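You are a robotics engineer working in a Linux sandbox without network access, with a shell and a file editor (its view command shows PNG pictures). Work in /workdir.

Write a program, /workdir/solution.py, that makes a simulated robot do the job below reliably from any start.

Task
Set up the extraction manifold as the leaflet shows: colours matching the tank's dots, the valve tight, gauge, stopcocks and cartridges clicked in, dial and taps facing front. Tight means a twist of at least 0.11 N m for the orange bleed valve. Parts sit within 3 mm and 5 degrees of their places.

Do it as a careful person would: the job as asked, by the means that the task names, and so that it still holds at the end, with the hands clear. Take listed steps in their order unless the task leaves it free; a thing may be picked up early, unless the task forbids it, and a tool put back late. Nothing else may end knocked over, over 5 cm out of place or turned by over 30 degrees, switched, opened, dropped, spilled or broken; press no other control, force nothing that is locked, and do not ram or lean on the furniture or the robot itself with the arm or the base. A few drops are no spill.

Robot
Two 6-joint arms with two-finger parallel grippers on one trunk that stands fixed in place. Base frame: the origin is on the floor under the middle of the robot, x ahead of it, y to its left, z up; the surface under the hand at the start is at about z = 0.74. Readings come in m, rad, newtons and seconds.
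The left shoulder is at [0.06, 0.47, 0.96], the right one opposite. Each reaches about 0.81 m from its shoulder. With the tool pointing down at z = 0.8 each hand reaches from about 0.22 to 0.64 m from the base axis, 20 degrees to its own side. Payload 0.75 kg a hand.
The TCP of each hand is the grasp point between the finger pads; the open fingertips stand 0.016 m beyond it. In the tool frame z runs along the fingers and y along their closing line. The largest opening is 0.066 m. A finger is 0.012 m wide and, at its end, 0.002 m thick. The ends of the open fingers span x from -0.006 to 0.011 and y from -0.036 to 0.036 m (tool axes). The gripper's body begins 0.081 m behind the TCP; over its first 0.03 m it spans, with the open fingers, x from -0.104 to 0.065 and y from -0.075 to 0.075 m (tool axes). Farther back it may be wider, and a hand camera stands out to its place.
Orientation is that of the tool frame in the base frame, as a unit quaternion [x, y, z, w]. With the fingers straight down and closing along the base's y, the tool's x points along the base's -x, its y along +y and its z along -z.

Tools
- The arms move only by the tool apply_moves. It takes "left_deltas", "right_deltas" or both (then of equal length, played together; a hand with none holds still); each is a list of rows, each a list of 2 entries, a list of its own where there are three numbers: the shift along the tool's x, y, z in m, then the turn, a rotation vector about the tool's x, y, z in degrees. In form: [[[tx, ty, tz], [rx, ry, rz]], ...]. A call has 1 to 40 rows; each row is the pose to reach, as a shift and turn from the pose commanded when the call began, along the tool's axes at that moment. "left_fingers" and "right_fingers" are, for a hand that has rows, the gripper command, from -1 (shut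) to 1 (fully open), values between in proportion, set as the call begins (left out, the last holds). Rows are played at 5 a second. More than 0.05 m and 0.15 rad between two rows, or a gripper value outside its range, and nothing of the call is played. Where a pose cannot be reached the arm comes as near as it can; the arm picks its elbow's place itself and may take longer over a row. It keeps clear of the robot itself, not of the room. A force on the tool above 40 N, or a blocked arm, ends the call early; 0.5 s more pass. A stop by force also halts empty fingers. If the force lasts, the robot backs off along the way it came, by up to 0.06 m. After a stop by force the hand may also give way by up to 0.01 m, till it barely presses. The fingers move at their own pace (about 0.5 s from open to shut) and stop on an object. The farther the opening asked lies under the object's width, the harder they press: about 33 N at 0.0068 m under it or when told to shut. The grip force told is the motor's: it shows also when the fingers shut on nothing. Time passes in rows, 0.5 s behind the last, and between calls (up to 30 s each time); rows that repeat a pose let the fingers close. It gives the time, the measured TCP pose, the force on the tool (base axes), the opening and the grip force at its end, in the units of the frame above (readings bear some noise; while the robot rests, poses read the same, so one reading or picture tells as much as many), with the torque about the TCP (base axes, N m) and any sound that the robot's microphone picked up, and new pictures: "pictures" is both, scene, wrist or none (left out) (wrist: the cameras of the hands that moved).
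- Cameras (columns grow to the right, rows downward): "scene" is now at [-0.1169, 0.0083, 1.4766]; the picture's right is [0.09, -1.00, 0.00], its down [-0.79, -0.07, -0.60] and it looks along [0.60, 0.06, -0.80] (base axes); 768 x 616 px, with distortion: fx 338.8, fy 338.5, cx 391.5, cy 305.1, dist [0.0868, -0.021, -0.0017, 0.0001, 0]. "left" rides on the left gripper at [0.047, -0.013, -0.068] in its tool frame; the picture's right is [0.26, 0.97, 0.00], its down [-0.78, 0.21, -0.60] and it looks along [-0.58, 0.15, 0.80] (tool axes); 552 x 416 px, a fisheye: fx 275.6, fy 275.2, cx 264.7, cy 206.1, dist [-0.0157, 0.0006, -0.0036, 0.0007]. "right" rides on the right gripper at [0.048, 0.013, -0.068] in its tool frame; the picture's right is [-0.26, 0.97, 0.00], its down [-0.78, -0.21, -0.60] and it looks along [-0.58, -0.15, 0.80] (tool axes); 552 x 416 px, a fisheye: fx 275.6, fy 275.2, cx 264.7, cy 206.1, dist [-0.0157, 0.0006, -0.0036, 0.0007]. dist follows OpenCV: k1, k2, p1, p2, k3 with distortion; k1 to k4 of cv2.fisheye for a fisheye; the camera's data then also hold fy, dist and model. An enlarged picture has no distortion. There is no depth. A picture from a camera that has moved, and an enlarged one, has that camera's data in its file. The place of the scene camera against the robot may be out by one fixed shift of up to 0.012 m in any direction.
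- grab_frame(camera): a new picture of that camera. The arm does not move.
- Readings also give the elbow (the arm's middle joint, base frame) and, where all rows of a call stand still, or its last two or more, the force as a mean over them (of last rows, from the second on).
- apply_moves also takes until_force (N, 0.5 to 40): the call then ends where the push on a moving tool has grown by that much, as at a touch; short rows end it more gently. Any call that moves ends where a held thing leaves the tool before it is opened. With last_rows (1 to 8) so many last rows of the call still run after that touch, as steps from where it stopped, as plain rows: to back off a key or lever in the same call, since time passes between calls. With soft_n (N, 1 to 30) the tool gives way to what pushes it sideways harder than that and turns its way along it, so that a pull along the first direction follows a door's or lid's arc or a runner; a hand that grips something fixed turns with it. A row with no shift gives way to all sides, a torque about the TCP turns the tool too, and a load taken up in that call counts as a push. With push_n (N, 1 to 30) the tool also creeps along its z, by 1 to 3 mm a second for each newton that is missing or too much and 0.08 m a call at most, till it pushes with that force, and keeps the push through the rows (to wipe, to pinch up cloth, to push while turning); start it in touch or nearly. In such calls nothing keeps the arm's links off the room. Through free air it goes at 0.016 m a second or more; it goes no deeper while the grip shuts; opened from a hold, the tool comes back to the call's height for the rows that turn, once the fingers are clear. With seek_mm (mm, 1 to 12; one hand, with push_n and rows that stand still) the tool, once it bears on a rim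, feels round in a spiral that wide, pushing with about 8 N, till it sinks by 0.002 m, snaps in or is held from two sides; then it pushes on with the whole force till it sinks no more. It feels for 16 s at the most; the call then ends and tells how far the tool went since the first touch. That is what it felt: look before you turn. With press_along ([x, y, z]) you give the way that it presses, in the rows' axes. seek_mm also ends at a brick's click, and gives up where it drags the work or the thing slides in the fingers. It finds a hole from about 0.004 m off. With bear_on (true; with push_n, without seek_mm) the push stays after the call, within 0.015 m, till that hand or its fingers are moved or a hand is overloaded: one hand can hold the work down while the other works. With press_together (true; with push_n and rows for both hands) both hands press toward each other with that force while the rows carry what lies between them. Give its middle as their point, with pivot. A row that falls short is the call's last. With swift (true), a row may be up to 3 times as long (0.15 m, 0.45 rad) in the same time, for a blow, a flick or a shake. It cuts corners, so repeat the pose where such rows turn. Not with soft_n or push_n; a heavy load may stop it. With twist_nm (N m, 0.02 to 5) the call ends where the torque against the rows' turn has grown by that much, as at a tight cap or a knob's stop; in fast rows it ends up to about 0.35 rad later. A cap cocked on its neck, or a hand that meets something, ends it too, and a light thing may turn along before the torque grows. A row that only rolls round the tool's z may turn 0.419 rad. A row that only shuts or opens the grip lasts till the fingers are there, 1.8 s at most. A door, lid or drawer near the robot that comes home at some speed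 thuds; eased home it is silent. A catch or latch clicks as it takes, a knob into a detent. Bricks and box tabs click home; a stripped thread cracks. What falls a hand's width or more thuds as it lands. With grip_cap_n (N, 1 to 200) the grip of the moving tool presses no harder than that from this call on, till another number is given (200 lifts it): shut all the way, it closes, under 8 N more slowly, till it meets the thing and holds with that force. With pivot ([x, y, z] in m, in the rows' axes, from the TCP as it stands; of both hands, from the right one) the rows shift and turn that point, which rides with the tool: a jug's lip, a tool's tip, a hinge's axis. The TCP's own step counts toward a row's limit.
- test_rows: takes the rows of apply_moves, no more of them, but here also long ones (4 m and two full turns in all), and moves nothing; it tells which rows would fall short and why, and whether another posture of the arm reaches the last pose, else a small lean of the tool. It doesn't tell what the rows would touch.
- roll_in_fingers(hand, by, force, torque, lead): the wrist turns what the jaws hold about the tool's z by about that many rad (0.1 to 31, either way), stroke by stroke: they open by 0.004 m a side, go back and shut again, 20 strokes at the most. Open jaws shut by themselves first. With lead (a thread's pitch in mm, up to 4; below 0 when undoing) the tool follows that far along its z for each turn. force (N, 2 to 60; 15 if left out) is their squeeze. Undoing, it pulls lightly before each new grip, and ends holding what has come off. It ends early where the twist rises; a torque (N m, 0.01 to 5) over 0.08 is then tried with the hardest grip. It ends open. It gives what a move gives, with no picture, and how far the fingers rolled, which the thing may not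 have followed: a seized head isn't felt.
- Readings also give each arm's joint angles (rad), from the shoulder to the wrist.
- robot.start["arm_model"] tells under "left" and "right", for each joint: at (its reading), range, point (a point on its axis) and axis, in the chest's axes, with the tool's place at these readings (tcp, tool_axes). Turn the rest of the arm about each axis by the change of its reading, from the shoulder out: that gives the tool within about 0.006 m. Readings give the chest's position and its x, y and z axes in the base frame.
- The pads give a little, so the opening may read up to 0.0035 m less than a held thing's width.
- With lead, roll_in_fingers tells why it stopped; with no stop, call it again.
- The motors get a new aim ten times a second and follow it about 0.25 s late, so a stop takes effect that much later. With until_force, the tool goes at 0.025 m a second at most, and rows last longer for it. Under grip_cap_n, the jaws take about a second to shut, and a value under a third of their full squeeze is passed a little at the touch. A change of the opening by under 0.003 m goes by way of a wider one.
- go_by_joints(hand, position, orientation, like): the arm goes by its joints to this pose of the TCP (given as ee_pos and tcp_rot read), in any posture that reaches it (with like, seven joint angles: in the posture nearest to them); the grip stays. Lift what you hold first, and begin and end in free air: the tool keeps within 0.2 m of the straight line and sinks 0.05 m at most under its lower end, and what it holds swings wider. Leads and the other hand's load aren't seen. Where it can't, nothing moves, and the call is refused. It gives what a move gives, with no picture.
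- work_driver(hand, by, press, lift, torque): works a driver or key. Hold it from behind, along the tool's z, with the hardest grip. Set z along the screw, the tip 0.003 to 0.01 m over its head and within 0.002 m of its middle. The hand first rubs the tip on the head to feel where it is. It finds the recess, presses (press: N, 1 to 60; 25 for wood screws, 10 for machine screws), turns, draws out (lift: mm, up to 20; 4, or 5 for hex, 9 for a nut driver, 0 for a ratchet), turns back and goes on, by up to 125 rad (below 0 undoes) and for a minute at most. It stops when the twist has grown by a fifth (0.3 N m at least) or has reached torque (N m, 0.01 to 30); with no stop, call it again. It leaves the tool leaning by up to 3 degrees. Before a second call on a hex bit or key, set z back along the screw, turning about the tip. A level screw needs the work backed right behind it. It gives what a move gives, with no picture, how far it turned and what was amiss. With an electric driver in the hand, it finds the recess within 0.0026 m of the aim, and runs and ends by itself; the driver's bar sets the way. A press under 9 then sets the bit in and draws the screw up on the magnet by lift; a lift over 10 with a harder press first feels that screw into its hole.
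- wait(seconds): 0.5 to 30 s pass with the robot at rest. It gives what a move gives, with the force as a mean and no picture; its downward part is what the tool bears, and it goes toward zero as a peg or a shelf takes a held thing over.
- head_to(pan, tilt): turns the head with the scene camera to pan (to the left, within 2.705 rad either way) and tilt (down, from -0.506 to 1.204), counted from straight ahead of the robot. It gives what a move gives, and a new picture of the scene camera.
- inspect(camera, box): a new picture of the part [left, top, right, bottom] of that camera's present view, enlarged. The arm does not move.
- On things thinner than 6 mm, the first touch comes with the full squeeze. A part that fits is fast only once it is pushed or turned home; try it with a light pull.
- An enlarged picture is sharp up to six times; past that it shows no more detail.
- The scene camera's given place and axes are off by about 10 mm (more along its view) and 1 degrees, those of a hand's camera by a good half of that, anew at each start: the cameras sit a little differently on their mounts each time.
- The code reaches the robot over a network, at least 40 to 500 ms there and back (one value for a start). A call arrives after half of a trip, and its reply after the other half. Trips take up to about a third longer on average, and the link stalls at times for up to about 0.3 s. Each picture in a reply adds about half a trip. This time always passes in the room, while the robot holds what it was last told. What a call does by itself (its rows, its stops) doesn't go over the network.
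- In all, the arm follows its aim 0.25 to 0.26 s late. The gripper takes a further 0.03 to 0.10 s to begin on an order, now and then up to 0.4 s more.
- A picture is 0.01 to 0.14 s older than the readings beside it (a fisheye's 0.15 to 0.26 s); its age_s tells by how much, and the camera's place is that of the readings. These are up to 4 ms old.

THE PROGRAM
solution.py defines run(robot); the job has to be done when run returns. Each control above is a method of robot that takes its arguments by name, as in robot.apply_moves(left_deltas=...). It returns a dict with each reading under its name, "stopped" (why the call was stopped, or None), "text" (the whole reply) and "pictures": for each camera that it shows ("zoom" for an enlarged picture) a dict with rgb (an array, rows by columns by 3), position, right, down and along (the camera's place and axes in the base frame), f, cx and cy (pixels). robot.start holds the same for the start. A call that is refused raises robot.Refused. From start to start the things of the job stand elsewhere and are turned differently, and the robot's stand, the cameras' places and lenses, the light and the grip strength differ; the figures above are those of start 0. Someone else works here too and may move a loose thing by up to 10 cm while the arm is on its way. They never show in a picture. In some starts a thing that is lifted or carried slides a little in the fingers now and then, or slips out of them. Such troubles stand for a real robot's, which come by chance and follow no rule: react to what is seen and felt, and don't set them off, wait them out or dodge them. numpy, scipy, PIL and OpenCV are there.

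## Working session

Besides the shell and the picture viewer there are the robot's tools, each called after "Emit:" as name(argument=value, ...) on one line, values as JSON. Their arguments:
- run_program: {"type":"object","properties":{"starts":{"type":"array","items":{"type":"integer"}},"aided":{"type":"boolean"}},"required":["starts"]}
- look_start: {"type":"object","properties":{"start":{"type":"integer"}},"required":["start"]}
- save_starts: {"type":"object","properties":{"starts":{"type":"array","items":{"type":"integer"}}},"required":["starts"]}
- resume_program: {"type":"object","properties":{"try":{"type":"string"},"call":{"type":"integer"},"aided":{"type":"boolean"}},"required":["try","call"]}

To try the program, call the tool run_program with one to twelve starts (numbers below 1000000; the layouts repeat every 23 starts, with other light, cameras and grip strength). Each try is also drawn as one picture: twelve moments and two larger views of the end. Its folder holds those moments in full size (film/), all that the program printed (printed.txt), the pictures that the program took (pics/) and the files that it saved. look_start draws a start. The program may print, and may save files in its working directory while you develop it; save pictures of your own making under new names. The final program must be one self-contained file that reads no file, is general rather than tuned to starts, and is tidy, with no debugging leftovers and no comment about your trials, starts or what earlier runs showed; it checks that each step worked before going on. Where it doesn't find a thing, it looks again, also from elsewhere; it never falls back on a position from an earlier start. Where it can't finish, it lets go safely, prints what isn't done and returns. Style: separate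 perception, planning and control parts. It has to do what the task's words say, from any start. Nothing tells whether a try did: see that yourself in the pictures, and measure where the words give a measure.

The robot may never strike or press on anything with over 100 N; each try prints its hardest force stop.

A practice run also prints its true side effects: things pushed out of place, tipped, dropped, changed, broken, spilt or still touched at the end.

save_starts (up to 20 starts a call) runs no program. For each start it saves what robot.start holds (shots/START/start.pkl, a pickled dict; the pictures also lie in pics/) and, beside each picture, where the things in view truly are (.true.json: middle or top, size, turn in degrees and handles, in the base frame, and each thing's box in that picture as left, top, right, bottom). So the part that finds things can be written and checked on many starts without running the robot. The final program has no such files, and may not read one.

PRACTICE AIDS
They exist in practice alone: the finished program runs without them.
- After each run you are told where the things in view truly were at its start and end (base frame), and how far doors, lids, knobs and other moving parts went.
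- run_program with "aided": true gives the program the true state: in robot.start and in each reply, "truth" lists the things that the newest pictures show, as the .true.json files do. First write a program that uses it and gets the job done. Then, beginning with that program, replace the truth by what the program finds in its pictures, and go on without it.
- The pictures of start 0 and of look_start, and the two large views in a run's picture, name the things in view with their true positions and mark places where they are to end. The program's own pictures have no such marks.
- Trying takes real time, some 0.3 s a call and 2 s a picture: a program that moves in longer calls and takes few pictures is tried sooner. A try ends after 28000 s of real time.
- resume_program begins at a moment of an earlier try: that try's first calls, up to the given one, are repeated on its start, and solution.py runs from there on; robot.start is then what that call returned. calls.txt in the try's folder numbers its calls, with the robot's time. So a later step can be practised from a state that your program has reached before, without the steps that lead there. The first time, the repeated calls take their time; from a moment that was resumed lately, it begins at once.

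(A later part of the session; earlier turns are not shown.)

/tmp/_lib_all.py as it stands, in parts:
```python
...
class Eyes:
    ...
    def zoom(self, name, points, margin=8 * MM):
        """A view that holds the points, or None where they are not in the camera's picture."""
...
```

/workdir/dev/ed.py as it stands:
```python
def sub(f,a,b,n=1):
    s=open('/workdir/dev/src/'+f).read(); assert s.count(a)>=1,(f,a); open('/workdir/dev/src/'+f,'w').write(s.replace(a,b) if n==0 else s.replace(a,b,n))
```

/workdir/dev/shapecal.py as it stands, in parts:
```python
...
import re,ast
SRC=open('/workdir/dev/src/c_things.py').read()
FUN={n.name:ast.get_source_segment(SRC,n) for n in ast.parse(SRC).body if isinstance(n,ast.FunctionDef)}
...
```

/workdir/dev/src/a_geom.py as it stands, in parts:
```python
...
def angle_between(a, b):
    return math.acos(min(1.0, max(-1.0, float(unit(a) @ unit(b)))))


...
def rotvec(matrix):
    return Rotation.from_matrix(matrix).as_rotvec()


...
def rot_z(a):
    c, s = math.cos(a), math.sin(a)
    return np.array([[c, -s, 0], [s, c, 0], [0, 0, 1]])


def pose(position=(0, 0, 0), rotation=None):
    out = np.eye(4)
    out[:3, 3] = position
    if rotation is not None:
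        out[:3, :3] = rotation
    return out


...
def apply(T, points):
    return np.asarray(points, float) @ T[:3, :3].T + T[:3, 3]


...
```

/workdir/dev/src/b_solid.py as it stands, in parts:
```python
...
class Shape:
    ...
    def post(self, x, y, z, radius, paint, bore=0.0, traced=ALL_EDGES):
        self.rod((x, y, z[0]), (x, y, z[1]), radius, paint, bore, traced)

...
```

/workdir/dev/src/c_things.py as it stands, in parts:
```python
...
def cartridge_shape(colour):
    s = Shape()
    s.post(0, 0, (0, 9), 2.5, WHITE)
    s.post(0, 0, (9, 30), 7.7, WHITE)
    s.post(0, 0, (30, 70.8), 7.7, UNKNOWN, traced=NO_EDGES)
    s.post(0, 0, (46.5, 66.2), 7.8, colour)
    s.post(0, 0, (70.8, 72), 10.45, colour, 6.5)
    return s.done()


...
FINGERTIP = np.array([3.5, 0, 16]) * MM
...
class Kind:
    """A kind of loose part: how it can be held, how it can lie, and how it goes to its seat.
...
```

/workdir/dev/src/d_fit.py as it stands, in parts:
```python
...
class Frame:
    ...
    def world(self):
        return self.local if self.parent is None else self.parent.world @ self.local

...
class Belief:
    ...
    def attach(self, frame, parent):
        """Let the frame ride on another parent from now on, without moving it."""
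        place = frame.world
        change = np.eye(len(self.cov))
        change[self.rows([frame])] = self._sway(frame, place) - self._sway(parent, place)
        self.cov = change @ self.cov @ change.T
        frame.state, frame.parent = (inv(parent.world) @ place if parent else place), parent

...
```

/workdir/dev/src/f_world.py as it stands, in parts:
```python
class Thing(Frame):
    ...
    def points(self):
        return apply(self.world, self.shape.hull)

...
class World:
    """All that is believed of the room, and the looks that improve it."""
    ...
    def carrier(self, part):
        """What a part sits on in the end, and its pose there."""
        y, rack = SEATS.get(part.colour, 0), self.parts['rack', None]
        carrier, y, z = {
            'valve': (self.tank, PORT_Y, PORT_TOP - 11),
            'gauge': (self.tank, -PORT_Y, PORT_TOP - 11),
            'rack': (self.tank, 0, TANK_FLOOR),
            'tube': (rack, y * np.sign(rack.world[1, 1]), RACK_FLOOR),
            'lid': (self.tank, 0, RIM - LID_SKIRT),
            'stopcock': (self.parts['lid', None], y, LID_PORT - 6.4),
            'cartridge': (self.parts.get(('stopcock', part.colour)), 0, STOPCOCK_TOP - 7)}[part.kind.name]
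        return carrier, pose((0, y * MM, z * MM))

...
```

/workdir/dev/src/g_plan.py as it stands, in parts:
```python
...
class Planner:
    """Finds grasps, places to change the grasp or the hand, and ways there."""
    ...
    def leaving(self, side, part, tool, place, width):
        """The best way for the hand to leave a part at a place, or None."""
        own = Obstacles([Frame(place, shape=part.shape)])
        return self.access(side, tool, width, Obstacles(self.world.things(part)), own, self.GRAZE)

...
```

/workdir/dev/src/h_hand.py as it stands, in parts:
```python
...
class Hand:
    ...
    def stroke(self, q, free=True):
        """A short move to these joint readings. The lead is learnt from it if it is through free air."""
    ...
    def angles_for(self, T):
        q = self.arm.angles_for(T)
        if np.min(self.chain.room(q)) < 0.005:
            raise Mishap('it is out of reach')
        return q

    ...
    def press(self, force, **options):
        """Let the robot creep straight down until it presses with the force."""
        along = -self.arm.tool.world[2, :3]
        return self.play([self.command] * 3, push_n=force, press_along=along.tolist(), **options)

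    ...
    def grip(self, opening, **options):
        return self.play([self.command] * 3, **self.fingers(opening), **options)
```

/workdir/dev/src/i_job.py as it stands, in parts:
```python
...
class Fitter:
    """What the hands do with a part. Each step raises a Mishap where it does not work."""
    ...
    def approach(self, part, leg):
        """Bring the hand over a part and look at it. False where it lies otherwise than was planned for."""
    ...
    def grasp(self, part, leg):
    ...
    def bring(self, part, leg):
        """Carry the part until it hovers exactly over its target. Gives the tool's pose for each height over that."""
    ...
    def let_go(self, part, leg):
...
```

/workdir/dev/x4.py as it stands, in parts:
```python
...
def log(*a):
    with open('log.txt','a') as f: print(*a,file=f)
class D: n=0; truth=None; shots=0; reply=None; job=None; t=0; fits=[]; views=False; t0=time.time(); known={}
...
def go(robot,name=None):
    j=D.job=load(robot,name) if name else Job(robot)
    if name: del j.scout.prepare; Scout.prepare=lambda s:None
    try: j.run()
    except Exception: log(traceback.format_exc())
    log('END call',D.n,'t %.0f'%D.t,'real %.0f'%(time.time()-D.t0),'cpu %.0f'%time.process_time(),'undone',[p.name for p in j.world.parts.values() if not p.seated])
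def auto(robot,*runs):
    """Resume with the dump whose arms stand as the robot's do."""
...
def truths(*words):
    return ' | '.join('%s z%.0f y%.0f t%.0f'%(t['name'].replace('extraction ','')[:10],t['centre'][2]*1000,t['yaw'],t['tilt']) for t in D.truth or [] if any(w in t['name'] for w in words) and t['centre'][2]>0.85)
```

View /tmp/m.jpg

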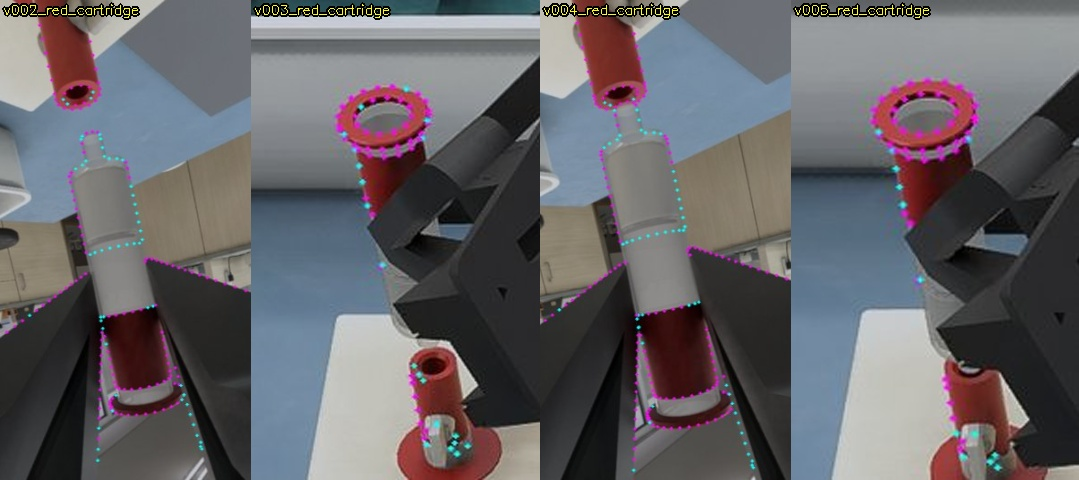

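```bash
cd /workdir; cat > /tmp/e.py <<'EOF'
from ed import sub
sub('f_world.py',"LID_PORT - 6.4)","LID_PORT - 5.8)")
sub('c_things.py',"""    s.post(0, 0, (9, 30), 7.7, WHITE)
    s.post(0, 0, (30, 70.8), 7.7, UNKNOWN, traced=NO_EDGES)
""","""    s.post(0, 0, (9, 46.5), 7.7, WHITE)
    s.post(0, 0, (46.5, 70.8), 7.7, UNKNOWN, traced=NO_EDGES)
""")
EOF
PYTHONPATH=dev python /tmp/e.py; cat > solution.py <<'EOF'
import sys; sys.path.insert(0,'/workdir/dev')
from x4 import *
old=Fitter.place
class Done(Exception): pass
Fitter.HOVER=4*MM
st=World.study
World.study=lambda s,*a,**k: st(s,*a,**{**k,'least':0.25})
def place(s,part,leg):
    if not leg.final: return old(s,part,leg)
    w=s.world; hand=s.hands[leg.side]; a=hand.arm
    tool_at=s.bring(part,leg); T0=[tool_at(0)]
    def say(tag,r):
        log('   ',tag,'tool',((a.tool.world-T0[0])[:3,3]/MM).round(1),'rot',(rotvec(a.tool.world[:3,:3]@T0[0][:3,:3].T)/DEG).round(1),re.findall('heard: (.*)',r['text']))
    def presses(fs,stop=False):
        for f in fs:
            r=hand.press(f); say('press %g'%f,r)
            if stop and 'snap' in r['text']: return
    def twist(d):
        about=pose(part.world[:3,3]); T=a.tool.world.copy()
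        say('twist',hand.stroke(hand.angles_for(about@pose(rotation=rot_z(d*DEG))@inv(about)@T),free=False))
    def show(): log('   ',truths(part.name.split()[0]))
    def regrasp(p,l):
        l.taking=s.planner.leaving(l.side,p,p.world@l.grasp,p.world,l.width)
        s.approach(p,l); s.grasp(p,l); T0[0]=a.tool.world.copy(); log('   gripped',p.name)
    k=part.name.split()[0]
    say('stroke',hand.stroke(hand.angles_for(tool_at(1.5*MM)),free=False))
    presses((2,3,4,6),True)
    if k=='green': twist(6)
    part.fast=True; s.let_go(part,leg); show()
    regrasp(part,leg); presses((2,4,6)); s.let_go(part,leg); show()
    cock=w.carrier(part)[0]; w.belief.attach(part,w.parts['lid',None]); l=s.planner.leg(cock)
    log('cock leg',l and (l.side,l.final,(apply(l.grasp,FINGERTIP-EZ*Kind.DEPTH)/MM).round(),angle_between(l.grasp[:3,2],-EZ)/DEG))
    if l and l.side==leg.side:
        regrasp(cock,l); presses((2,4,6)); s.let_go(cock,l); show()
    regrasp(part,leg); twist(8); s.let_go(part,leg); show()
    if k=='green': raise Done
Fitter.place=place
def run(robot):
    D.views=True; auto(robot,'033_start0')
EOF
```

```text
(no output)
```

Emit:
resume_program(try="033_start0", call=673, aided=true)

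```text
start 0: the program ran to its end; ended at 1418 s after 157 calls; force stops 0; side effects: none; picture: runs/037_start0/film.png
truly, at the start (base frame, m): white tube rack middle [0.387, 0.41, 0.794], turned -91.0 degrees; cream manifold lid middle [0.624, 0.205, 0.764], turned -85.0 degrees; red collection tube middle [0.551, -0.299, 0.787], turned -94.0 degrees; yellow collection tube middle [0.558, -0.192, 0.787], turned -94.0 degrees; green collection tube middle [0.547, -0.353, 0.787], turned -94.0 degrees; blue collection tube middle [0.554, -0.245, 0.787], turned -94.0 degrees; red stopcock middle [0.376, -0.234, 0.766], turned -94.0 degrees; red extraction cartridge middle [0.487, -0.349, 0.786], turned -94.0 degrees; yellow stopcock middle [0.369, -0.342, 0.766], turned -94.0 degrees; yellow extraction cartridge middle [0.491, -0.295, 0.786], turned -94.0 degrees; green stopcock middle [0.379, -0.18, 0.766], turned -94.0 degrees; green extraction cartridge middle [0.494, -0.242, 0.786], turned -94.0 degrees; blue stopcock middle [0.394, -0.292, 0.765], turned 147.0 degrees; blue extraction cartridge middle [0.515, -0.201, 0.759], turned -57.0 degrees; vacuum gauge middle [0.43, -0.319, 0.78], turned -94.0 degrees; orange bleed valve middle [0.437, -0.211, 0.765], turned -94.0 degrees
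truly, at the end (base frame, m): white tube rack middle [0.487, 0.059, 0.798], turned -90.0 degrees; cream manifold lid middle [0.486, 0.062, 0.868], turned -90.0 degrees; red collection tube middle [0.487, 0.141, 0.795], turned -77.0 degrees; yellow collection tube middle [0.488, 0.1, 0.795], turned -34.0 degrees; green collection tube middle [0.487, 0.018, 0.795], turned -49.0 degrees; blue collection tube middle [0.488, -0.024, 0.795], turned -19.0 degrees; red stopcock middle [0.482, 0.144, 0.878], turned -79.0 degrees; red extraction cartridge middle [0.486, 0.144, 0.923], turned -127.0 degrees; yellow stopcock middle [0.482, 0.102, 0.878], turned -77.0 degrees; yellow extraction cartridge middle [0.486, 0.103, 0.923], turned -159.0 degrees; green stopcock middle [0.482, 0.02, 0.878], turned -76.0 degrees; green extraction cartridge middle [0.486, 0.021, 0.923], turned -93.0 degrees; blue stopcock middle [0.482, -0.02, 0.879], turned -84.0 degrees; blue extraction cartridge middle [0.516, -0.201, 0.759], turned -57.0 degrees; vacuum gauge middle [0.485, -0.097, 0.811], turned -90.0 degrees; orange bleed valve middle [0.484, 0.219, 0.796], turned -49.0 degrees
```

```bash
cd /workdir; dev/lg 037 | grep -v '^ v[0-9]' | cut -c1-160 | head -110
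```

```text
== /workdir/runs/037_start0
RESUME /workdir/runs/033_start0/ red_cartridge.pkl 673
PLAN call 673 red cartridge right final h 43 lean 60 pick 60@-255 put 60@60 gap 7.0 0.1s
 hover call 691 [0.5 -0.1 10.8 -0.1 -0. -0. ] inhand [0.1 1.1 1.5 0.1 -0.4 -0. ] w 14.1 calls 9
 stroke tool [-0. 0.6 1.9] rot [-0.1 -0.1 0.2] []
 call 693  ['heard: snap']
 press 2 tool [0.6 0.3 0.9] rot [-0. -0.2 0.2] ['snap']
 red stopco z879 y-88 t0 | red cartri z923 y-137 t0
 call 703  ['heard: pop']
 gripped red cartridge
 press 2 tool [0.7 1. -0.4] rot [0.4 -0. -0.1] []
 press 4 tool [1.1 1.5 -0.4] rot [0.5 -0.3 -0. ] []
 press 6 tool [1.6 2.2 -0.3] rot [0.9 -0.5 0. ] []
 red stopco z878 y-87 t0 | red cartri z923 y-135 t0
cock leg ('left', True, array([0., 0., 25.]), 19.999999999999993)
 gripped red cartridge
 twist tool [1.7 -0.3 0.3] rot [-0.1 0.1 7.8] []
 red stopco z878 y-79 t0 | red cartri z923 y-127 t0
SEATED call 721 t 1286 real 771 red cartridge misfit 0.3 0.1 0.3 0.0 [0.485, 0.144, 0.923] -127.0 0
PLAN call 721 yellow cartridge right final h 42 lean 50 pick 50@-240 put 50@46 gap 7.0 0.1s
 hover call 739 [0.4 -0.2 10.8 -0.3 0. -0.1] inhand [-0.6 -0.2 1.2 -1. 0.3 0.1] w 14.1 calls 11
 stroke tool [0.3 -0.3 1.2] rot [-0.1 0.1 -0.2] []
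 call 741  ['heard: snap, pop']
 press 2 tool [-0. 0. 0.6] rot [-0.2 -0.2 -0.1] ['snap, pop']
 yellow sto z878 y-85 t0 | yellow car z923 y-167 t0
 gripped yellow cartridge
 press 2 tool [0.6 0.8 -0.4] rot [0.4 -0.3 0. ] []
 press 4 tool [0.8 1.1 -0.4] rot [0.6 -0.4 0. ] []
 press 6 tool [1. 1.6 -0.4] rot [0.8 -0.5 -0. ] []
 yellow sto z878 y-85 t0 | yellow car z923 y-167 t0
cock leg ('left', True, array([0., 0., 25.]), 29.99999999999999)
 gripped yellow cartridge
 twist tool [0.3 -1.1 -0. ] rot [0. 0. 8.] []
 yellow sto z878 y-77 t0 | yellow car z923 y-159 t0
SEATED call 769 t 1342 real 848 yellow cartridge misfit 0.2 -0.3 0.4 0.0 [0.486, 0.103, 0.923] -159.0 0
PLAN call 769 green cartridge right final h 42 lean 30 pick 30@60 put 30@43 gap 7.0 0.6s
 hover call 787 [-0.3 0.3 11.4 0.2 -0.1 -0.2] inhand [-0.2 -0.5 -2.3 -1.2 0.6 0. ] w 14.1 calls 11
 call 788 go_by_joints ['heard: pop']
 stroke tool [0.5 -0.2 0.7] rot [0. 0.2 0.2] ['pop']
 call 789  ['heard: snap']
 press 2 tool [1. 0.7 -0.6] rot [0.2 -0.2 0.2] ['snap']
 twist tool [0.7 0.3 -0.5] rot [0.2 -0.2 6.2] []
 green stop z878 y-88 t0 | green cart z923 y-104 t0
 gripped green cartridge
 press 2 tool [1.2 1.2 -0.1] rot [0.5 -0.4 -0.1] []
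 press 4 tool [1.3 1.4 -0. ] rot [0.6 -0.4 0. ] []
 press 6 tool [1.8 2. -0.1] rot [0.8 -0.7 -0. ] []
 green stop z878 y-86 t0 | green cart z923 y-102 t0
cock leg ('right', True, array([0., 0., 25.]), 29.99999999999999)
 gripped green stopcock
 press 2 tool [0.6 0.9 -0.1] rot [0.4 -0.2 -0. ] []
 press 4 tool [0.8 0.8 -0.7] rot [0.5 -0.2 -0. ] []
 press 6 tool [0.9 1. -0.6] rot [0.5 -0.3 -0. ] []
 green stop z878 y-84 t0 | green cart z923 y-101 t0
 gripped green cartridge
 twist tool [0.1 -0.4 -0. ] rot [-0.1 -0.1 7.9] []
 green stop z878 y-76 t0 | green cart z923 y-93 t0
Traceback (most recent call last):
<run_path>.Done
END call 830 t 1418 real 940 cpu 700 undone ['green cartridge', 'blue cartridge']
```

```bash
cd /workdir
cat > solution.py <<'EOF'
import sys; sys.path.insert(0,'/workdir/dev')
from x4 import *
old=Fitter.place
Job.ORDER=('lid','stopcock','cartridge')
Fitter.HOVER=4*MM
st=World.study
World.study=lambda s,*a,**k: st(s,*a,**{**k,'least':0.3})
lg=Planner.leg
VAR={'red':(42,200),'yellow':(18,200),'green':(42,5),'blue':(18,5)}
def leg(s,part):
    if part.kind.name=='cartridge':
        h=np.array([apply(g,FINGERTIP-EZ*Kind.DEPTH)[2] for g in part.kind.grasps])/MM
        part.kind.costs=np.where(abs(h-VAR[part.name.split()[0]][0])<3,0,4.)
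    return lg(s,part)
Planner.leg=leg
def place(s,part,leg):
    if not leg.final or part.kind.name!='cartridge': return old(s,part,leg)
    w=s.world; hand=s.hands[leg.side]; a=hand.arm; k=part.name.split()[0]; cock=w.carrier(part)[0]
    tool_at=s.bring(part,leg); T0=tool_at(0); out=[]
    def say(tag,r):
        h=re.findall('heard: (.*)',r['text']); out.append('%s %s%s'%(tag,((a.tool.world-T0)[:3,3]/MM).round(1),' '+h[0].upper() if h else '')); return h[0] if h else ''
    def show():
        w.eyes.zoom(leg.side,np.vstack([cock.points(),part.points()]),5*MM)
        log('   C',' | '.join(out),'=>',truths(k)); out.clear()
    if VAR[k][1]<200: say('cap',hand.grip(0,grip_cap_n=VAR[k][1]))
    for cycle in range(6):
        say('down',hand.stroke(hand.angles_for(tool_at(1.5*MM)),free=False))
        if cycle%2:
            for f in (2,3,4,6):
                if 'snap' in say('p%d'%f,hand.press(f)): break
        else:
            for d in (-1,-3,-5,-7):
                if 'snap' in say('s%d'%d,hand.stroke(hand.angles_for(tool_at(d*MM)),free=False)): break
        show()
        if cycle<5:
            say('up',hand.stroke(hand.angles_for(tool_at(4.5*MM)),free=False)); show()
    part.fast=True; s.let_go(part,leg); show(); hand.grip(a.width,grip_cap_n=200)
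Fitter.place=place
def run(robot):
    go(robot)
EOF
```

```text
(no output)
```

Emit:
run_program(starts=[3,10], aided=true)

```text
start 3: the program ran to its end; ended at 770 s after 733 calls; force stops 0; side effects: none; picture: runs/038_start3/film.png
truly, at the start (base frame, m): white tube rack middle [0.323, 0.237, 0.794], turned 58.0 degrees; cream manifold lid middle [0.528, 0.265, 0.772], turned -89.0 degrees; red collection tube middle [0.533, -0.447, 0.787], turned -90.0 degrees; yellow collection tube middle [0.533, -0.339, 0.787], turned -90.0 degrees; green collection tube middle [0.533, -0.501, 0.787], turned -90.0 degrees; blue collection tube middle [0.533, -0.393, 0.787], turned -90.0 degrees; red stopcock middle [0.339, -0.386, 0.765], turned -67.0 degrees; red extraction cartridge middle [0.473, -0.501, 0.786], turned -90.0 degrees; yellow stopcock middle [0.354, -0.501, 0.766], turned -90.0 degrees; yellow extraction cartridge middle [0.473, -0.447, 0.786], turned -90.0 degrees; green stopcock middle [0.354, -0.339, 0.766], turned -90.0 degrees; green extraction cartridge middle [0.473, -0.393, 0.786], turned -90.0 degrees; blue stopcock middle [0.354, -0.447, 0.766], turned -90.0 degrees; blue extraction cartridge middle [0.473, -0.339, 0.786], turned -90.0 degrees; vacuum gauge middle [0.414, -0.474, 0.78], turned -90.0 degrees; orange bleed valve middle [0.398, -0.379, 0.765], turned -127.0 degrees
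truly, at the end (base frame, m): white tube rack middle [0.323, 0.237, 0.794], turned 58.0 degrees; cream manifold lid middle [0.484, -0.09, 0.868], turned -90.0 degrees; red collection tube middle [0.533, -0.445, 0.787], turned -92.0 degrees; yellow collection tube middle [0.533, -0.337, 0.787], turned -90.0 degrees; green collection tube middle [0.533, -0.499, 0.787], turned -90.0 degrees; blue collection tube middle [0.533, -0.391, 0.787], turned -90.0 degrees; red stopcock middle [0.481, -0.008, 0.878], turned -88.0 degrees; red extraction cartridge middle [0.485, -0.008, 0.923], turned -148.0 degrees; yellow stopcock middle [0.481, -0.049, 0.879], turned -90.0 degrees; yellow extraction cartridge middle [0.473, -0.445, 0.786], turned -90.0 degrees; green stopcock middle [0.48, -0.13, 0.878], turned -92.0 degrees; green extraction cartridge middle [0.484, -0.13, 0.923], turned -47.0 degrees; blue stopcock middle [0.48, -0.172, 0.879], turned -90.0 degrees; blue extraction cartridge middle [0.473, -0.338, 0.786], turned -90.0 degrees; vacuum gauge middle [0.415, -0.473, 0.78], turned -90.0 degrees; orange bleed valve middle [0.399, -0.377, 0.765], turned -126.0 degrees
yellow cartridge: the fingers did not shut on it
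yellow cartridge: the fingers did not shut on it
yellow cartridge: the fingers did not shut on it
yellow cartridge: the fingers did not shut on it
yellow cartridge: the fingers did not shut on it
blue cartridge: the fingers did not shut on it
blue cartridge: the fingers did not shut on it
blue cartridge: the fingers did not shut on it
blue cartridge: the fingers did not shut on it
blue cartridge: the fingers did not shut on it
yellow cartridge: the fingers did not shut on it
yellow cartridge: the fingers did not shut on it
yellow cartridge: the fingers did not shut on it
yellow cartridge: the fingers did not shut on it
yellow cartridge: the fingers did not shut on it
blue cartridge: the fingers did not shut on it
blue cartridge: the fingers did not shut on it
blue cartridge: the fingers did not shut on it
blue cartridge: the fingers did not shut on it
blue cartridge: the fingers did not shut on it
Not done: valve, gauge, rack, red tube, yellow tube, green tube, blue tube, yellow cartridge, blue cartridge

start 10: the program ran to its end; ended at 940 s after 873 calls; force stops 0; side effects: none; picture: runs/038_start10/film.png
truly, at the start (base frame, m): white tube rack middle [0.526, 0.393, 0.794], turned 175.0 degrees; cream manifold lid middle [0.633, 0.242, 0.771], turned 176.0 degrees; red collection tube middle [0.583, -0.397, 0.787], turned -90.0 degrees; yellow collection tube middle [0.583, -0.289, 0.787], turned -90.0 degrees; green collection tube middle [0.583, -0.451, 0.787], turned -90.0 degrees; blue collection tube middle [0.583, -0.343, 0.787], turned -90.0 degrees; red stopcock middle [0.384, -0.328, 0.765], turned -70.0 degrees; red extraction cartridge middle [0.523, -0.451, 0.786], turned -90.0 degrees; yellow stopcock middle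 [0.404, -0.451, 0.766], turned -90.0 degrees; yellow extraction cartridge middle [0.523, -0.397, 0.786], turned -90.0 degrees; green stopcock middle [0.404, -0.289, 0.766], turned -90.0 degrees; green extraction cartridge middle [0.523, -0.343, 0.786], turned -90.0 degrees; blue stopcock middle [0.404, -0.397, 0.766], turned -90.0 degrees; blue extraction cartridge middle [0.523, -0.289, 0.786], turned -90.0 degrees; vacuum gauge middle [0.464, -0.424, 0.78], turned -90.0 degrees; orange bleed valve middle [0.464, -0.316, 0.765], turned -90.0 degrees
truly, at the end (base frame, m): white tube rack middle [0.526, 0.393, 0.794], turned 175.0 degrees; cream manifold lid middle [0.534, -0.051, 0.868], turned -89.0 degrees; red collection tube middle [0.585, -0.394, 0.787], turned -89.0 degrees; yellow collection tube middle [0.584, -0.287, 0.787], turned -90.0 degrees; green collection tube middle [0.585, -0.449, 0.787], turned -89.0 degrees; blue collection tube middle [0.585, -0.34, 0.787], turned -89.0 degrees; red stopcock middle [0.529, 0.029, 0.878], turned -52.0 degrees; red extraction cartridge middle [0.532, 0.031, 0.923], turned -134.0 degrees; yellow stopcock middle [0.529, -0.01, 0.879], turned -89.0 degrees; yellow extraction cartridge middle [0.525, -0.395, 0.786], turned -91.0 degrees; green stopcock middle [0.531, -0.092, 0.878], turned -92.0 degrees; green extraction cartridge middle [0.535, -0.092, 0.923], turned -3.0 degrees; blue stopcock middle [0.532, -0.133, 0.879], turned -89.0 degrees; blue extraction cartridge middle [0.524, -0.287, 0.786], turned -90.0 degrees; vacuum gauge middle [0.466, -0.423, 0.78], turned -90.0 degrees; orange bleed valve middle [0.466, -0.314, 0.765], turned -90.0 degrees
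red stopcock: it is out of reach
red stopcock: it did not stay where it was put
yellow cartridge: the fingers did not shut on it
yellow cartridge: the fingers did not shut on it
yellow cartridge: the fingers did not shut on it
yellow cartridge: the fingers did not shut on it
yellow cartridge: the fingers did not shut on it
green cartridge: it is not seen in the fingers, or its seat is not
blue cartridge: the fingers did not shut on it
blue cartridge: the fingers did not shut on it
blue cartridge: the fingers did not shut on it
blue cartridge: the fingers did not shut on it
blue cartridge: the fingers did not shut on it
yellow cartridge: the fingers did not shut on it
yellow cartridge: the fingers did not shut on it
yellow cartridge: the fingers did not shut on it
yellow cartridge: the fingers did not shut on it
yellow cartridge: the fingers did not shut on it
blue cartridge: the fingers did not shut on it
blue cartridge: the fingers did not shut on it
blue cartridge: the fingers did not shut on it
blue cartridge: the fingers did not shut on it
blue cartridge: the fingers did not shut on it
Not done: valve, gauge, rack, red tube, yellow tube, green tube, blue tube, yellow cartridge, blue cartridge
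```

```bash
cd /workdir; for k in 3 10; do grep -E '^   C|PLAN.*cart|MISHAP|END|SEATED.*cock' runs/038_start$k/log.txt | sed -e 's/\[ */[/g; s/  */ /g; s/stopco[a-z]* //; s/cartr[a-z]* //; s/ t0//g;s/red \|yellow \|green \|blue //g' | cut -c1-190; done
```

```text
SEATED call 104 t 145 real 205 misfit 0.1 0.0 0.2 2.6 [0.482, -0.007, 0.879] -88.0 0
SEATED call 126 t 172 real 237 misfit 0.1 0.1 0.3 0.3 [0.482, -0.048, 0.879] -90.0 0
SEATED call 148 t 197 real 271 misfit 0.1 -0.4 1.1 1.5 [0.48, -0.131, 0.879] -89.0 0
SEATED call 172 t 225 real 320 misfit 0.1 -0.4 1.0 0.8 [0.48, -0.172, 0.879] -90.0 0
PLAN call 172 right final h 42 lean 30 pick 30@-255 put 30@48 gap 7.0 0.2s
 C down [-0. 0.3 1.9] | s-1 [-0.1 0.3 0.4] SNAP => z879 y-88 | z923 y-148 t2
 C up [-0.2 -0. 4.5] POP => z882 y-88 t1 | z927 y-148 t1
 C down [0.2 0.2 1.7] | p2 [0.1 0.5 0.4] | p3 [0. 0.5 0.4] | p4 [0.2 0.7 0.3] | p6 [0.3 0.8 0.3] => z878 y-88 t1 | z923 y-148 t1
 C up [0. 0.3 3.9] => z882 y-88 t1 | z926 y-148
 C down [0.2 0.6 1.9] | s-1 [0.5 0.7 1.2] | s-3 [0.4 0.9 0.5] | s-5 [0.9 1.3 0.4] | s-7 [1.3 1.3 0.7] => z878 y-88 | z923 y-148
 C up [0.2 0.5 4.1] => z882 y-88 t1 | z927 y-148 t1
 C down [-0. 0.6 1.6] | p2 [0.2 0.7 0.4] | p3 [0.2 0.6 0.4] | p4 [0.2 0.7 0.4] | p6 [0.2 0.6 0.4] => z878 y-88 | z923 y-148 t1
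 C up [-0.4 -0.1 4. ] => z882 y-88 | z926 y-148
 C down [-0.6 0. 1.7] | s-1 [0.3 0.5 0.4] | s-3 [0.3 0.6 0.4] | s-5 [0.6 1.4 0.6] | s-7 [0.8 1.5 0.6] => z878 y-88 | z923 y-147
 C up [0.4 -0.1 6.3] => z884 y-88 t1 | z929 y-147 t1
 C down [-0.2 0.2 4.2] | p2 [-0.2 0.6 0.5] | p3 [0.1 0.9 0.4] | p4 [0.2 0.9 0.4] | p6 [0.6 1.2 0.5] => z878 y-88 | z923 y-147
 C => z878 y-88 | z923 y-147
PLAN call 240 right final h 18 lean 20 pick 20@-255 put 20@46 gap 7.0 1.1s
MISHAP call 246 the fingers did not shut on it | grasp < take < step
PLAN call 263 right final h 18 lean 20 pick 20@45 put 20@46 gap 7.0 0.9s
MISHAP call 268 the fingers did not shut on it | grasp < take < step
PLAN call 285 right final h 18 lean 20 pick 20@-90 put 20@46 gap 7.0 0.8s
MISHAP call 290 the fingers did not shut on it | grasp < take < step
PLAN call 307 right final h 18 lean 20 pick 20@15 put 20@46 gap 7.0 1.4s
MISHAP call 312 the fingers did not shut on it | grasp < take < step
PLAN call 329 right final h 18 lean 20 pick 20@90 put 20@46 gap 7.0 1.9s
MISHAP call 334 the fingers did not shut on it | grasp < take < step
PLAN call 351 right final h 42 lean 20 pick 20@-15 put 19@32 gap 7.0 0.1s
 C cap [-0.2 -0.3 9.3] | down [-0.8 0.2 1. ] | s-1 [0. -0.2 0.5] SNAP => stop z879 y-89 | cart z923 y-44
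 C up [-0.3 -0.2 0.9] POP => stop z882 y-89 | cart z927 y-44
 C down [0.9 0.3 5.2] | p2 [1.5 0.8 3.1] | p3 [2. 1.4 -0.2] | p4 [2.4 1.7 -0.4] | p6 [3. 1.9 -0.4] => stop z879 y-91 t4 | cart z923 y-45 t4
 C up [0.1 0.6 3.3] => stop z882 y-92 t1 | cart z927 y-46 t1
 C down [-0.2 0.4 2.8] | s-1 [0. 0.7 0.1] | s-3 [0. 0.4 -0.6] | s-5 [1.3 1.2 -1.3] | s-7 [1.1 1.1 -2.2] => stop z879 y-92 t2 | cart z923 y-47 t2
 C up [-0. 0.3 3.2] => stop z885 y-92 | cart z930 y-47
 C down [-0. 0.2 2.5] | p2 [-0.4 -0. -1.1] | p3 [0.8 1.1 -3.1] | p4 [1.3 1.5 -3.3] | p6 [1.3 1.6 -3.4] => stop z879 y-92 t2 | cart z923 y-47 t2
 C up [0.3 0.4 4. ] => stop z887 y-92 t1 | cart z931 y-47 t1
 C down [0.4 0.9 4.3] | s-1 [-0.4 0.1 -1.6] | s-3 [-0.5 0. -2.5] | s-5 [0.2 0.6 -3.5] | s-7 [0.3 0.5 -3.6] => stop z878 y-92 t1 | cart z923 y-47 t1
 C up [0.1 -0. 3.8] => stop z887 y-92 | cart z931 y-47
 C down [-0.7 0.1 1. ] | p2 [-0.8 0.2 -2.4] | p3 [-0.4 0.5 -2.6] | p4 [0.2 0.9 -3.8] | p6 [0.5 1. -3.9] => stop z878 y-92 t1 | cart z923 y-47 t1
 C => stop z878 y-92 | cart z923 y-47
PLAN call 417 right final h 18 lean 20 pick 20@-45 put 20@46 gap 7.0 4.8s
MISHAP call 423 the fingers did not shut on it | grasp < take < step
PLAN call 439 right final h 18 lean 10 pick 10@60 put 10@61 gap 7.0 3.1s
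MISHAP call 444 the fingers did not shut on it | grasp < take < step
PLAN call 460 right final h 18 lean 20 pick 20@-105 put 20@46 gap 7.0 2.6s
MISHAP call 465 the fingers did not shut on it | grasp < take < step
PLAN call 481 right final h 18 lean 20 pick 20@-255 put 20@46 gap 7.0 1.9s
MISHAP call 486 the fingers did not shut on it | grasp < take < step
PLAN call 502 right final h 18 lean 10 pick 10@0 put 10@61 gap 7.0 1.3s
MISHAP call 507 the fingers did not shut on it | grasp < take < step
PLAN call 523 right final h 18 lean 20 pick 20@-45 put 20@45 gap 7.0 0.4s
MISHAP call 528 the fingers did not shut on it | grasp < take < step
PLAN call 544 right final h 18 lean 20 pick 20@-105 put 20@45 gap 7.0 1.5s
MISHAP call 549 the fingers did not shut on it | grasp < take < step
PLAN call 565 right final h 18 lean 20 pick 20@0 put 20@45 gap 7.0 2.0s
MISHAP call 570 the fingers did not shut on it | grasp < take < step
PLAN call 586 right final h 18 lean 20 pick 20@-45 put 20@45 gap 7.0 2.1s
MISHAP call 591 the fingers did not shut on it | grasp < take < step
PLAN call 607 right final h 18 lean 20 pick 20@60 put 20@45 gap 7.0 2.4s
MISHAP call 612 the fingers did not shut on it | grasp < take < step
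PLAN call 628 right final h 18 lean 10 pick 10@-195 put 10@61 gap 7.0 0.7s
MISHAP call 633 the fingers did not shut on it | grasp < take < step
PLAN call 649 right final h 18 lean 10 pick 10@-75 put 10@61 gap 7.0 4.2s
MISHAP call 654 the fingers did not shut on it | grasp < take < step
PLAN call 670 right final h 18 lean 10 pick 10@30 put 10@61 gap 7.0 3.4s
MISHAP call 675 the fingers did not shut on it | grasp < take < step
PLAN call 691 right final h 18 lean -0 pick 0@-135 put 0@-269 gap 7.0 2.2s
MISHAP call 696 the fingers did not shut on it | grasp < take < step
PLAN call 712 right final h 18 lean -0 pick 0@-225 put 0@-269 gap 7.0 3.5s
MISHAP call 717 the fingers did not shut on it | grasp < take < step
END call 733 t 768 real 1184 cpu 165 undone ['valve', 'gauge', 'rack', 'tube', 'tube', 'tube', 'tube', 'cartridge', 'cartridge']
MISHAP call 124 it is out of reach | angles_for < arrive < bring < place < place < step
MISHAP call 157 it did not stay where it was put | let_go < place < place < step
SEATED call 206 t 247 real 363 misfit 0.9 1.5 0.0 -0.3 [0.529, 0.027, 0.879] -53.0 0
SEATED call 233 t 283 real 410 misfit 0.0 0.1 0.2 -0.0 [0.529, -0.011, 0.879] -89.0 0
SEATED call 255 t 309 real 445 misfit 0.3 0.2 1.0 0.4 [0.531, -0.093, 0.879] -88.0 0
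SEATED call 281 t 339 real 485 misfit 0.3 0.3 0.6 -0.3 [0.532, -0.134, 0.879] -89.0 0
PLAN call 281 right final h 42 lean 50 pick 50@90 put 50@45 gap 7.0 0.1s
 C down [0.2 0.4 4.2] | s-1 [0.6 -0.3 -0.2] | s-3 [0.9 -0.5 -1.8] SNAP => z879 y-53 | z923 y-134
 C up [0.2 0.2 4.5] POP => z885 y-53 | z930 y-134
 C down [1.1 -0.3 3.4] | p2 [0.6 -0.8 -0.2] | p3 [0.7 -0.8 -1.7] | p4 [0.8 -0.8 -1.7] | p6 [1.2 -0.5 -1.8] => z878 y-53 | z923 y-134 t1
 C up [0.9 -0.8 4.6] => z885 y-53 t1 | z930 y-134 t1
 C down [0.5 -0.5 3.4] | s-1 [0.7 -1. -0. ] | s-3 [0.6 -0.7 -0.3] | s-5 [0.9 0.2 -0.5] | s-7 [0.7 0.1 -1.7] => z879 y-52 t1 | z923 y-134 t1
 C up [0.5 -0.1 3.7] => z885 y-53 t1 | z929 y-134 t1
 C down [1.1 -0.9 3.6] | p2 [0.8 -0.8 1.4] | p3 [1. -1. -0.8] | p4 [1.2 -0.6 -2.1] | p6 [1.5 -0.4 -2.1] => z878 y-53 | z923 y-134 t1
 C up [1. -0.8 3.6] => z884 y-53 t1 | z928 y-134 t1
 C down [0.9 -0.8 3.1] | s-1 [1.1 -0.4 -0.3] | s-3 [1.1 0. -0.6] | s-5 [1.4 -0.1 -0.9] | s-7 [1.1 -0.3 -1.4] => z878 y-52 t1 | z923 y-134 t1
 C up [0.6 -0.4 4.4] => z886 y-53 t1 | z931 y-135 t1
 C down [-0.3 0.2 5.1] | p2 [0.9 -0.5 3.4] | p3 [0.2 -0.8 -0.4] | p4 [0.8 -0.7 -0.5] | p6 [1.2 -0.4 -1.7] => z878 y-52 t1 | z923 y-134 t1
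 C => z878 y-52 | z923 y-134
PLAN call 352 right final h 19 lean 60 pick 60@90 put 60@1 gap 7.0 1.3s
MISHAP call 358 the fingers did not shut on it | grasp < take < step
PLAN call 375 right final h 18 lean 30 pick 30@30 put 30@46 gap 7.0 1.3s
MISHAP call 380 the fingers did not shut on it | grasp < take < step
PLAN call 397 right to [0.38 0. ] tilt 0 h 18 lean 10 pick 10@-75 put 10@60 gap 7.0 9.2s
MISHAP call 402 the fingers did not shut on it | grasp < take < step
PLAN call 419 right final h 18 lean 30 pick 30@30 put 30@46 gap 7.0 7.6s
MISHAP call 424 the fingers did not shut on it | grasp < take < step
PLAN call 441 right to [0.38 0. ] tilt 0 h 18 lean 10 pick 10@-255 put 10@60 gap 7.0 8.3s
MISHAP call 446 the fingers did not shut on it | grasp < take < step
PLAN call 463 right final h 42 lean 30 pick 30@-15 put 29@31 gap 7.0 0.1s
MISHAP call 479 it is not seen in the fingers, or its seat is not | look_in_hand < look < bring < place < step
PLAN call 494 right final h 42 lean 32 pick 9@-0 put 31@76 held 0.1s
 C cap [-0.3 -0. 7.8] | down [0.3 -0. 2.3] POP | s-1 [0.5 0.4 0.3] SNAP => stop z879 y-89 t1 | cart z923 y0 t1
 C up [-0.1 -0.3 4.4] => stop z883 y-89 t1 | cart z928 y0 t1
 C down [0.5 -0.1 4.2] | p2 [0.5 -0.1 1.9] | p3 [0.6 0.4 1.4] | p4 [0.6 0.9 0.2] | p6 [1.2 1.7 0.4] => stop z878 y-90 t1 | cart z923 y-1
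 C up [0.1 0.1 3.9] => stop z883 y-90 t1 | cart z927 y-1 t1
 C down [-0.1 0.2 2.2] | s-1 [-0.2 0.4 0.7] | s-3 [-0.1 0.4 0.1] | s-5 [0.5 1.4 -0.1] | s-7 [0.6 1.6 -0.2] => stop z878 y-90 t1 | cart z923 y-2 t1
 C up [-0.5 0.4 2.7] => stop z882 y-90 | cart z926 y-2
 C down [0. 0.3 3. ] | p2 [0.3 0.6 0.3] | p3 [0.4 1.2 -0.5] | p4 [0.5 1.5 -0.6] | p6 [0.8 1.8 -1. ] => stop z878 y-91 t1 | cart z923 y-3 t1
 C up [-0.4 0.1 5.7] => stop z885 y-91 | cart z930 y-2
 C down [-0.3 0.7 2. ] | s-1 [-0.2 0.7 0.2] | s-3 [0.5 1.4 -1.2] | s-5 [0.7 1.6 -1.1] | s-7 [0.7 1.6 -1.3] => stop z878 y-91 t1 | cart z923 y-2 t1
 C up [-0.6 0.2 0.8] => stop z881 y-91 t1 | cart z926 y-2 t1
 C down [-0.7 0.6 1.8] | p2 [-0.1 1.1 -0.5] | p3 [0.6 2.1 -2.3] | p4 [0.8 2.5 -2.5] | p6 [1. 2.7 -2.6] => stop z878 y-91 t1 | cart z923 y-3 t1
 C => stop z878 y-92 | cart z923 y-3
PLAN call 557 right final h 18 lean 20 pick 20@30 put 20@46 gap 7.0 1.8s
MISHAP call 563 the fingers did not shut on it | grasp < take < step
PLAN call 579 right final h 18 lean 20 pick 20@-30 put 20@46 gap 7.0 1.8s
MISHAP call 584 the fingers did not shut on it | grasp < take < step
PLAN call 600 right final h 18 lean 20 pick 20@-270 put 20@46 gap 7.0 1.3s
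MISHAP call 605 the fingers did not shut on it | grasp < take < step
PLAN call 621 right final h 18 lean 20 pick 20@-90 put 20@46 gap 7.0 0.9s
MISHAP call 626 the fingers did not shut on it | grasp < take < step
PLAN call 642 right final h 18 lean 20 pick 20@-0 put 20@46 gap 7.0 2.3s
MISHAP call 647 the fingers did not shut on it | grasp < take < step
PLAN call 663 right final h 18 lean 40 pick 40@-60 put 40@31 gap 7.0 0.6s
MISHAP call 668 the fingers did not shut on it | grasp < take < step
PLAN call 684 right final h 18 lean 30 pick 30@-45 put 30@31 gap 7.0 1.1s
MISHAP call 689 the fingers did not shut on it | grasp < take < step
PLAN call 705 right final h 18 lean 40 pick 40@-60 put 40@31 gap 7.0 8.1s
MISHAP call 710 the fingers did not shut on it | grasp < take < step
PLAN call 726 right to [0.38 0. ] tilt 0 h 18 lean 10 pick 10@-210 put 10@60 gap 7.0 7.6s
MISHAP call 731 the fingers did not shut on it | grasp < take < step
PLAN call 747 right to [0.38 0. ] tilt 0 h 18 lean 10 pick 10@-150 put 10@60 gap 7.0 7.4s
MISHAP call 752 the fingers did not shut on it | grasp < take < step
PLAN call 768 right final h 18 lean 20 pick 20@60 put 20@45 gap 7.0 2.0s
MISHAP call 773 the fingers did not shut on it | grasp < take < step
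PLAN call 789 right final h 18 lean 20 pick 20@-60 put 20@45 gap 7.0 1.6s
MISHAP call 794 the fingers did not shut on it | grasp < take < step
PLAN call 810 right final h 18 lean 20 pick 20@-255 put 20@45 gap 7.0 0.9s
MISHAP call 815 the fingers did not shut on it | grasp < take < step
PLAN call 831 right final h 18 lean 20 pick 20@-105 put 20@45 gap 7.0 0.7s
MISHAP call 836 the fingers did not shut on it | grasp < take < step
PLAN call 852 right final h 18 lean 20 pick 20@-180 put 20@45 gap 7.0 0.8s
MISHAP call 857 the fingers did not shut on it | grasp < take < step
END call 873 t 937 real 1400 cpu 218 undone ['valve', 'gauge', 'rack', 'tube', 'tube', 'tube', 'tube', 'cartridge', 'cartridge']
```

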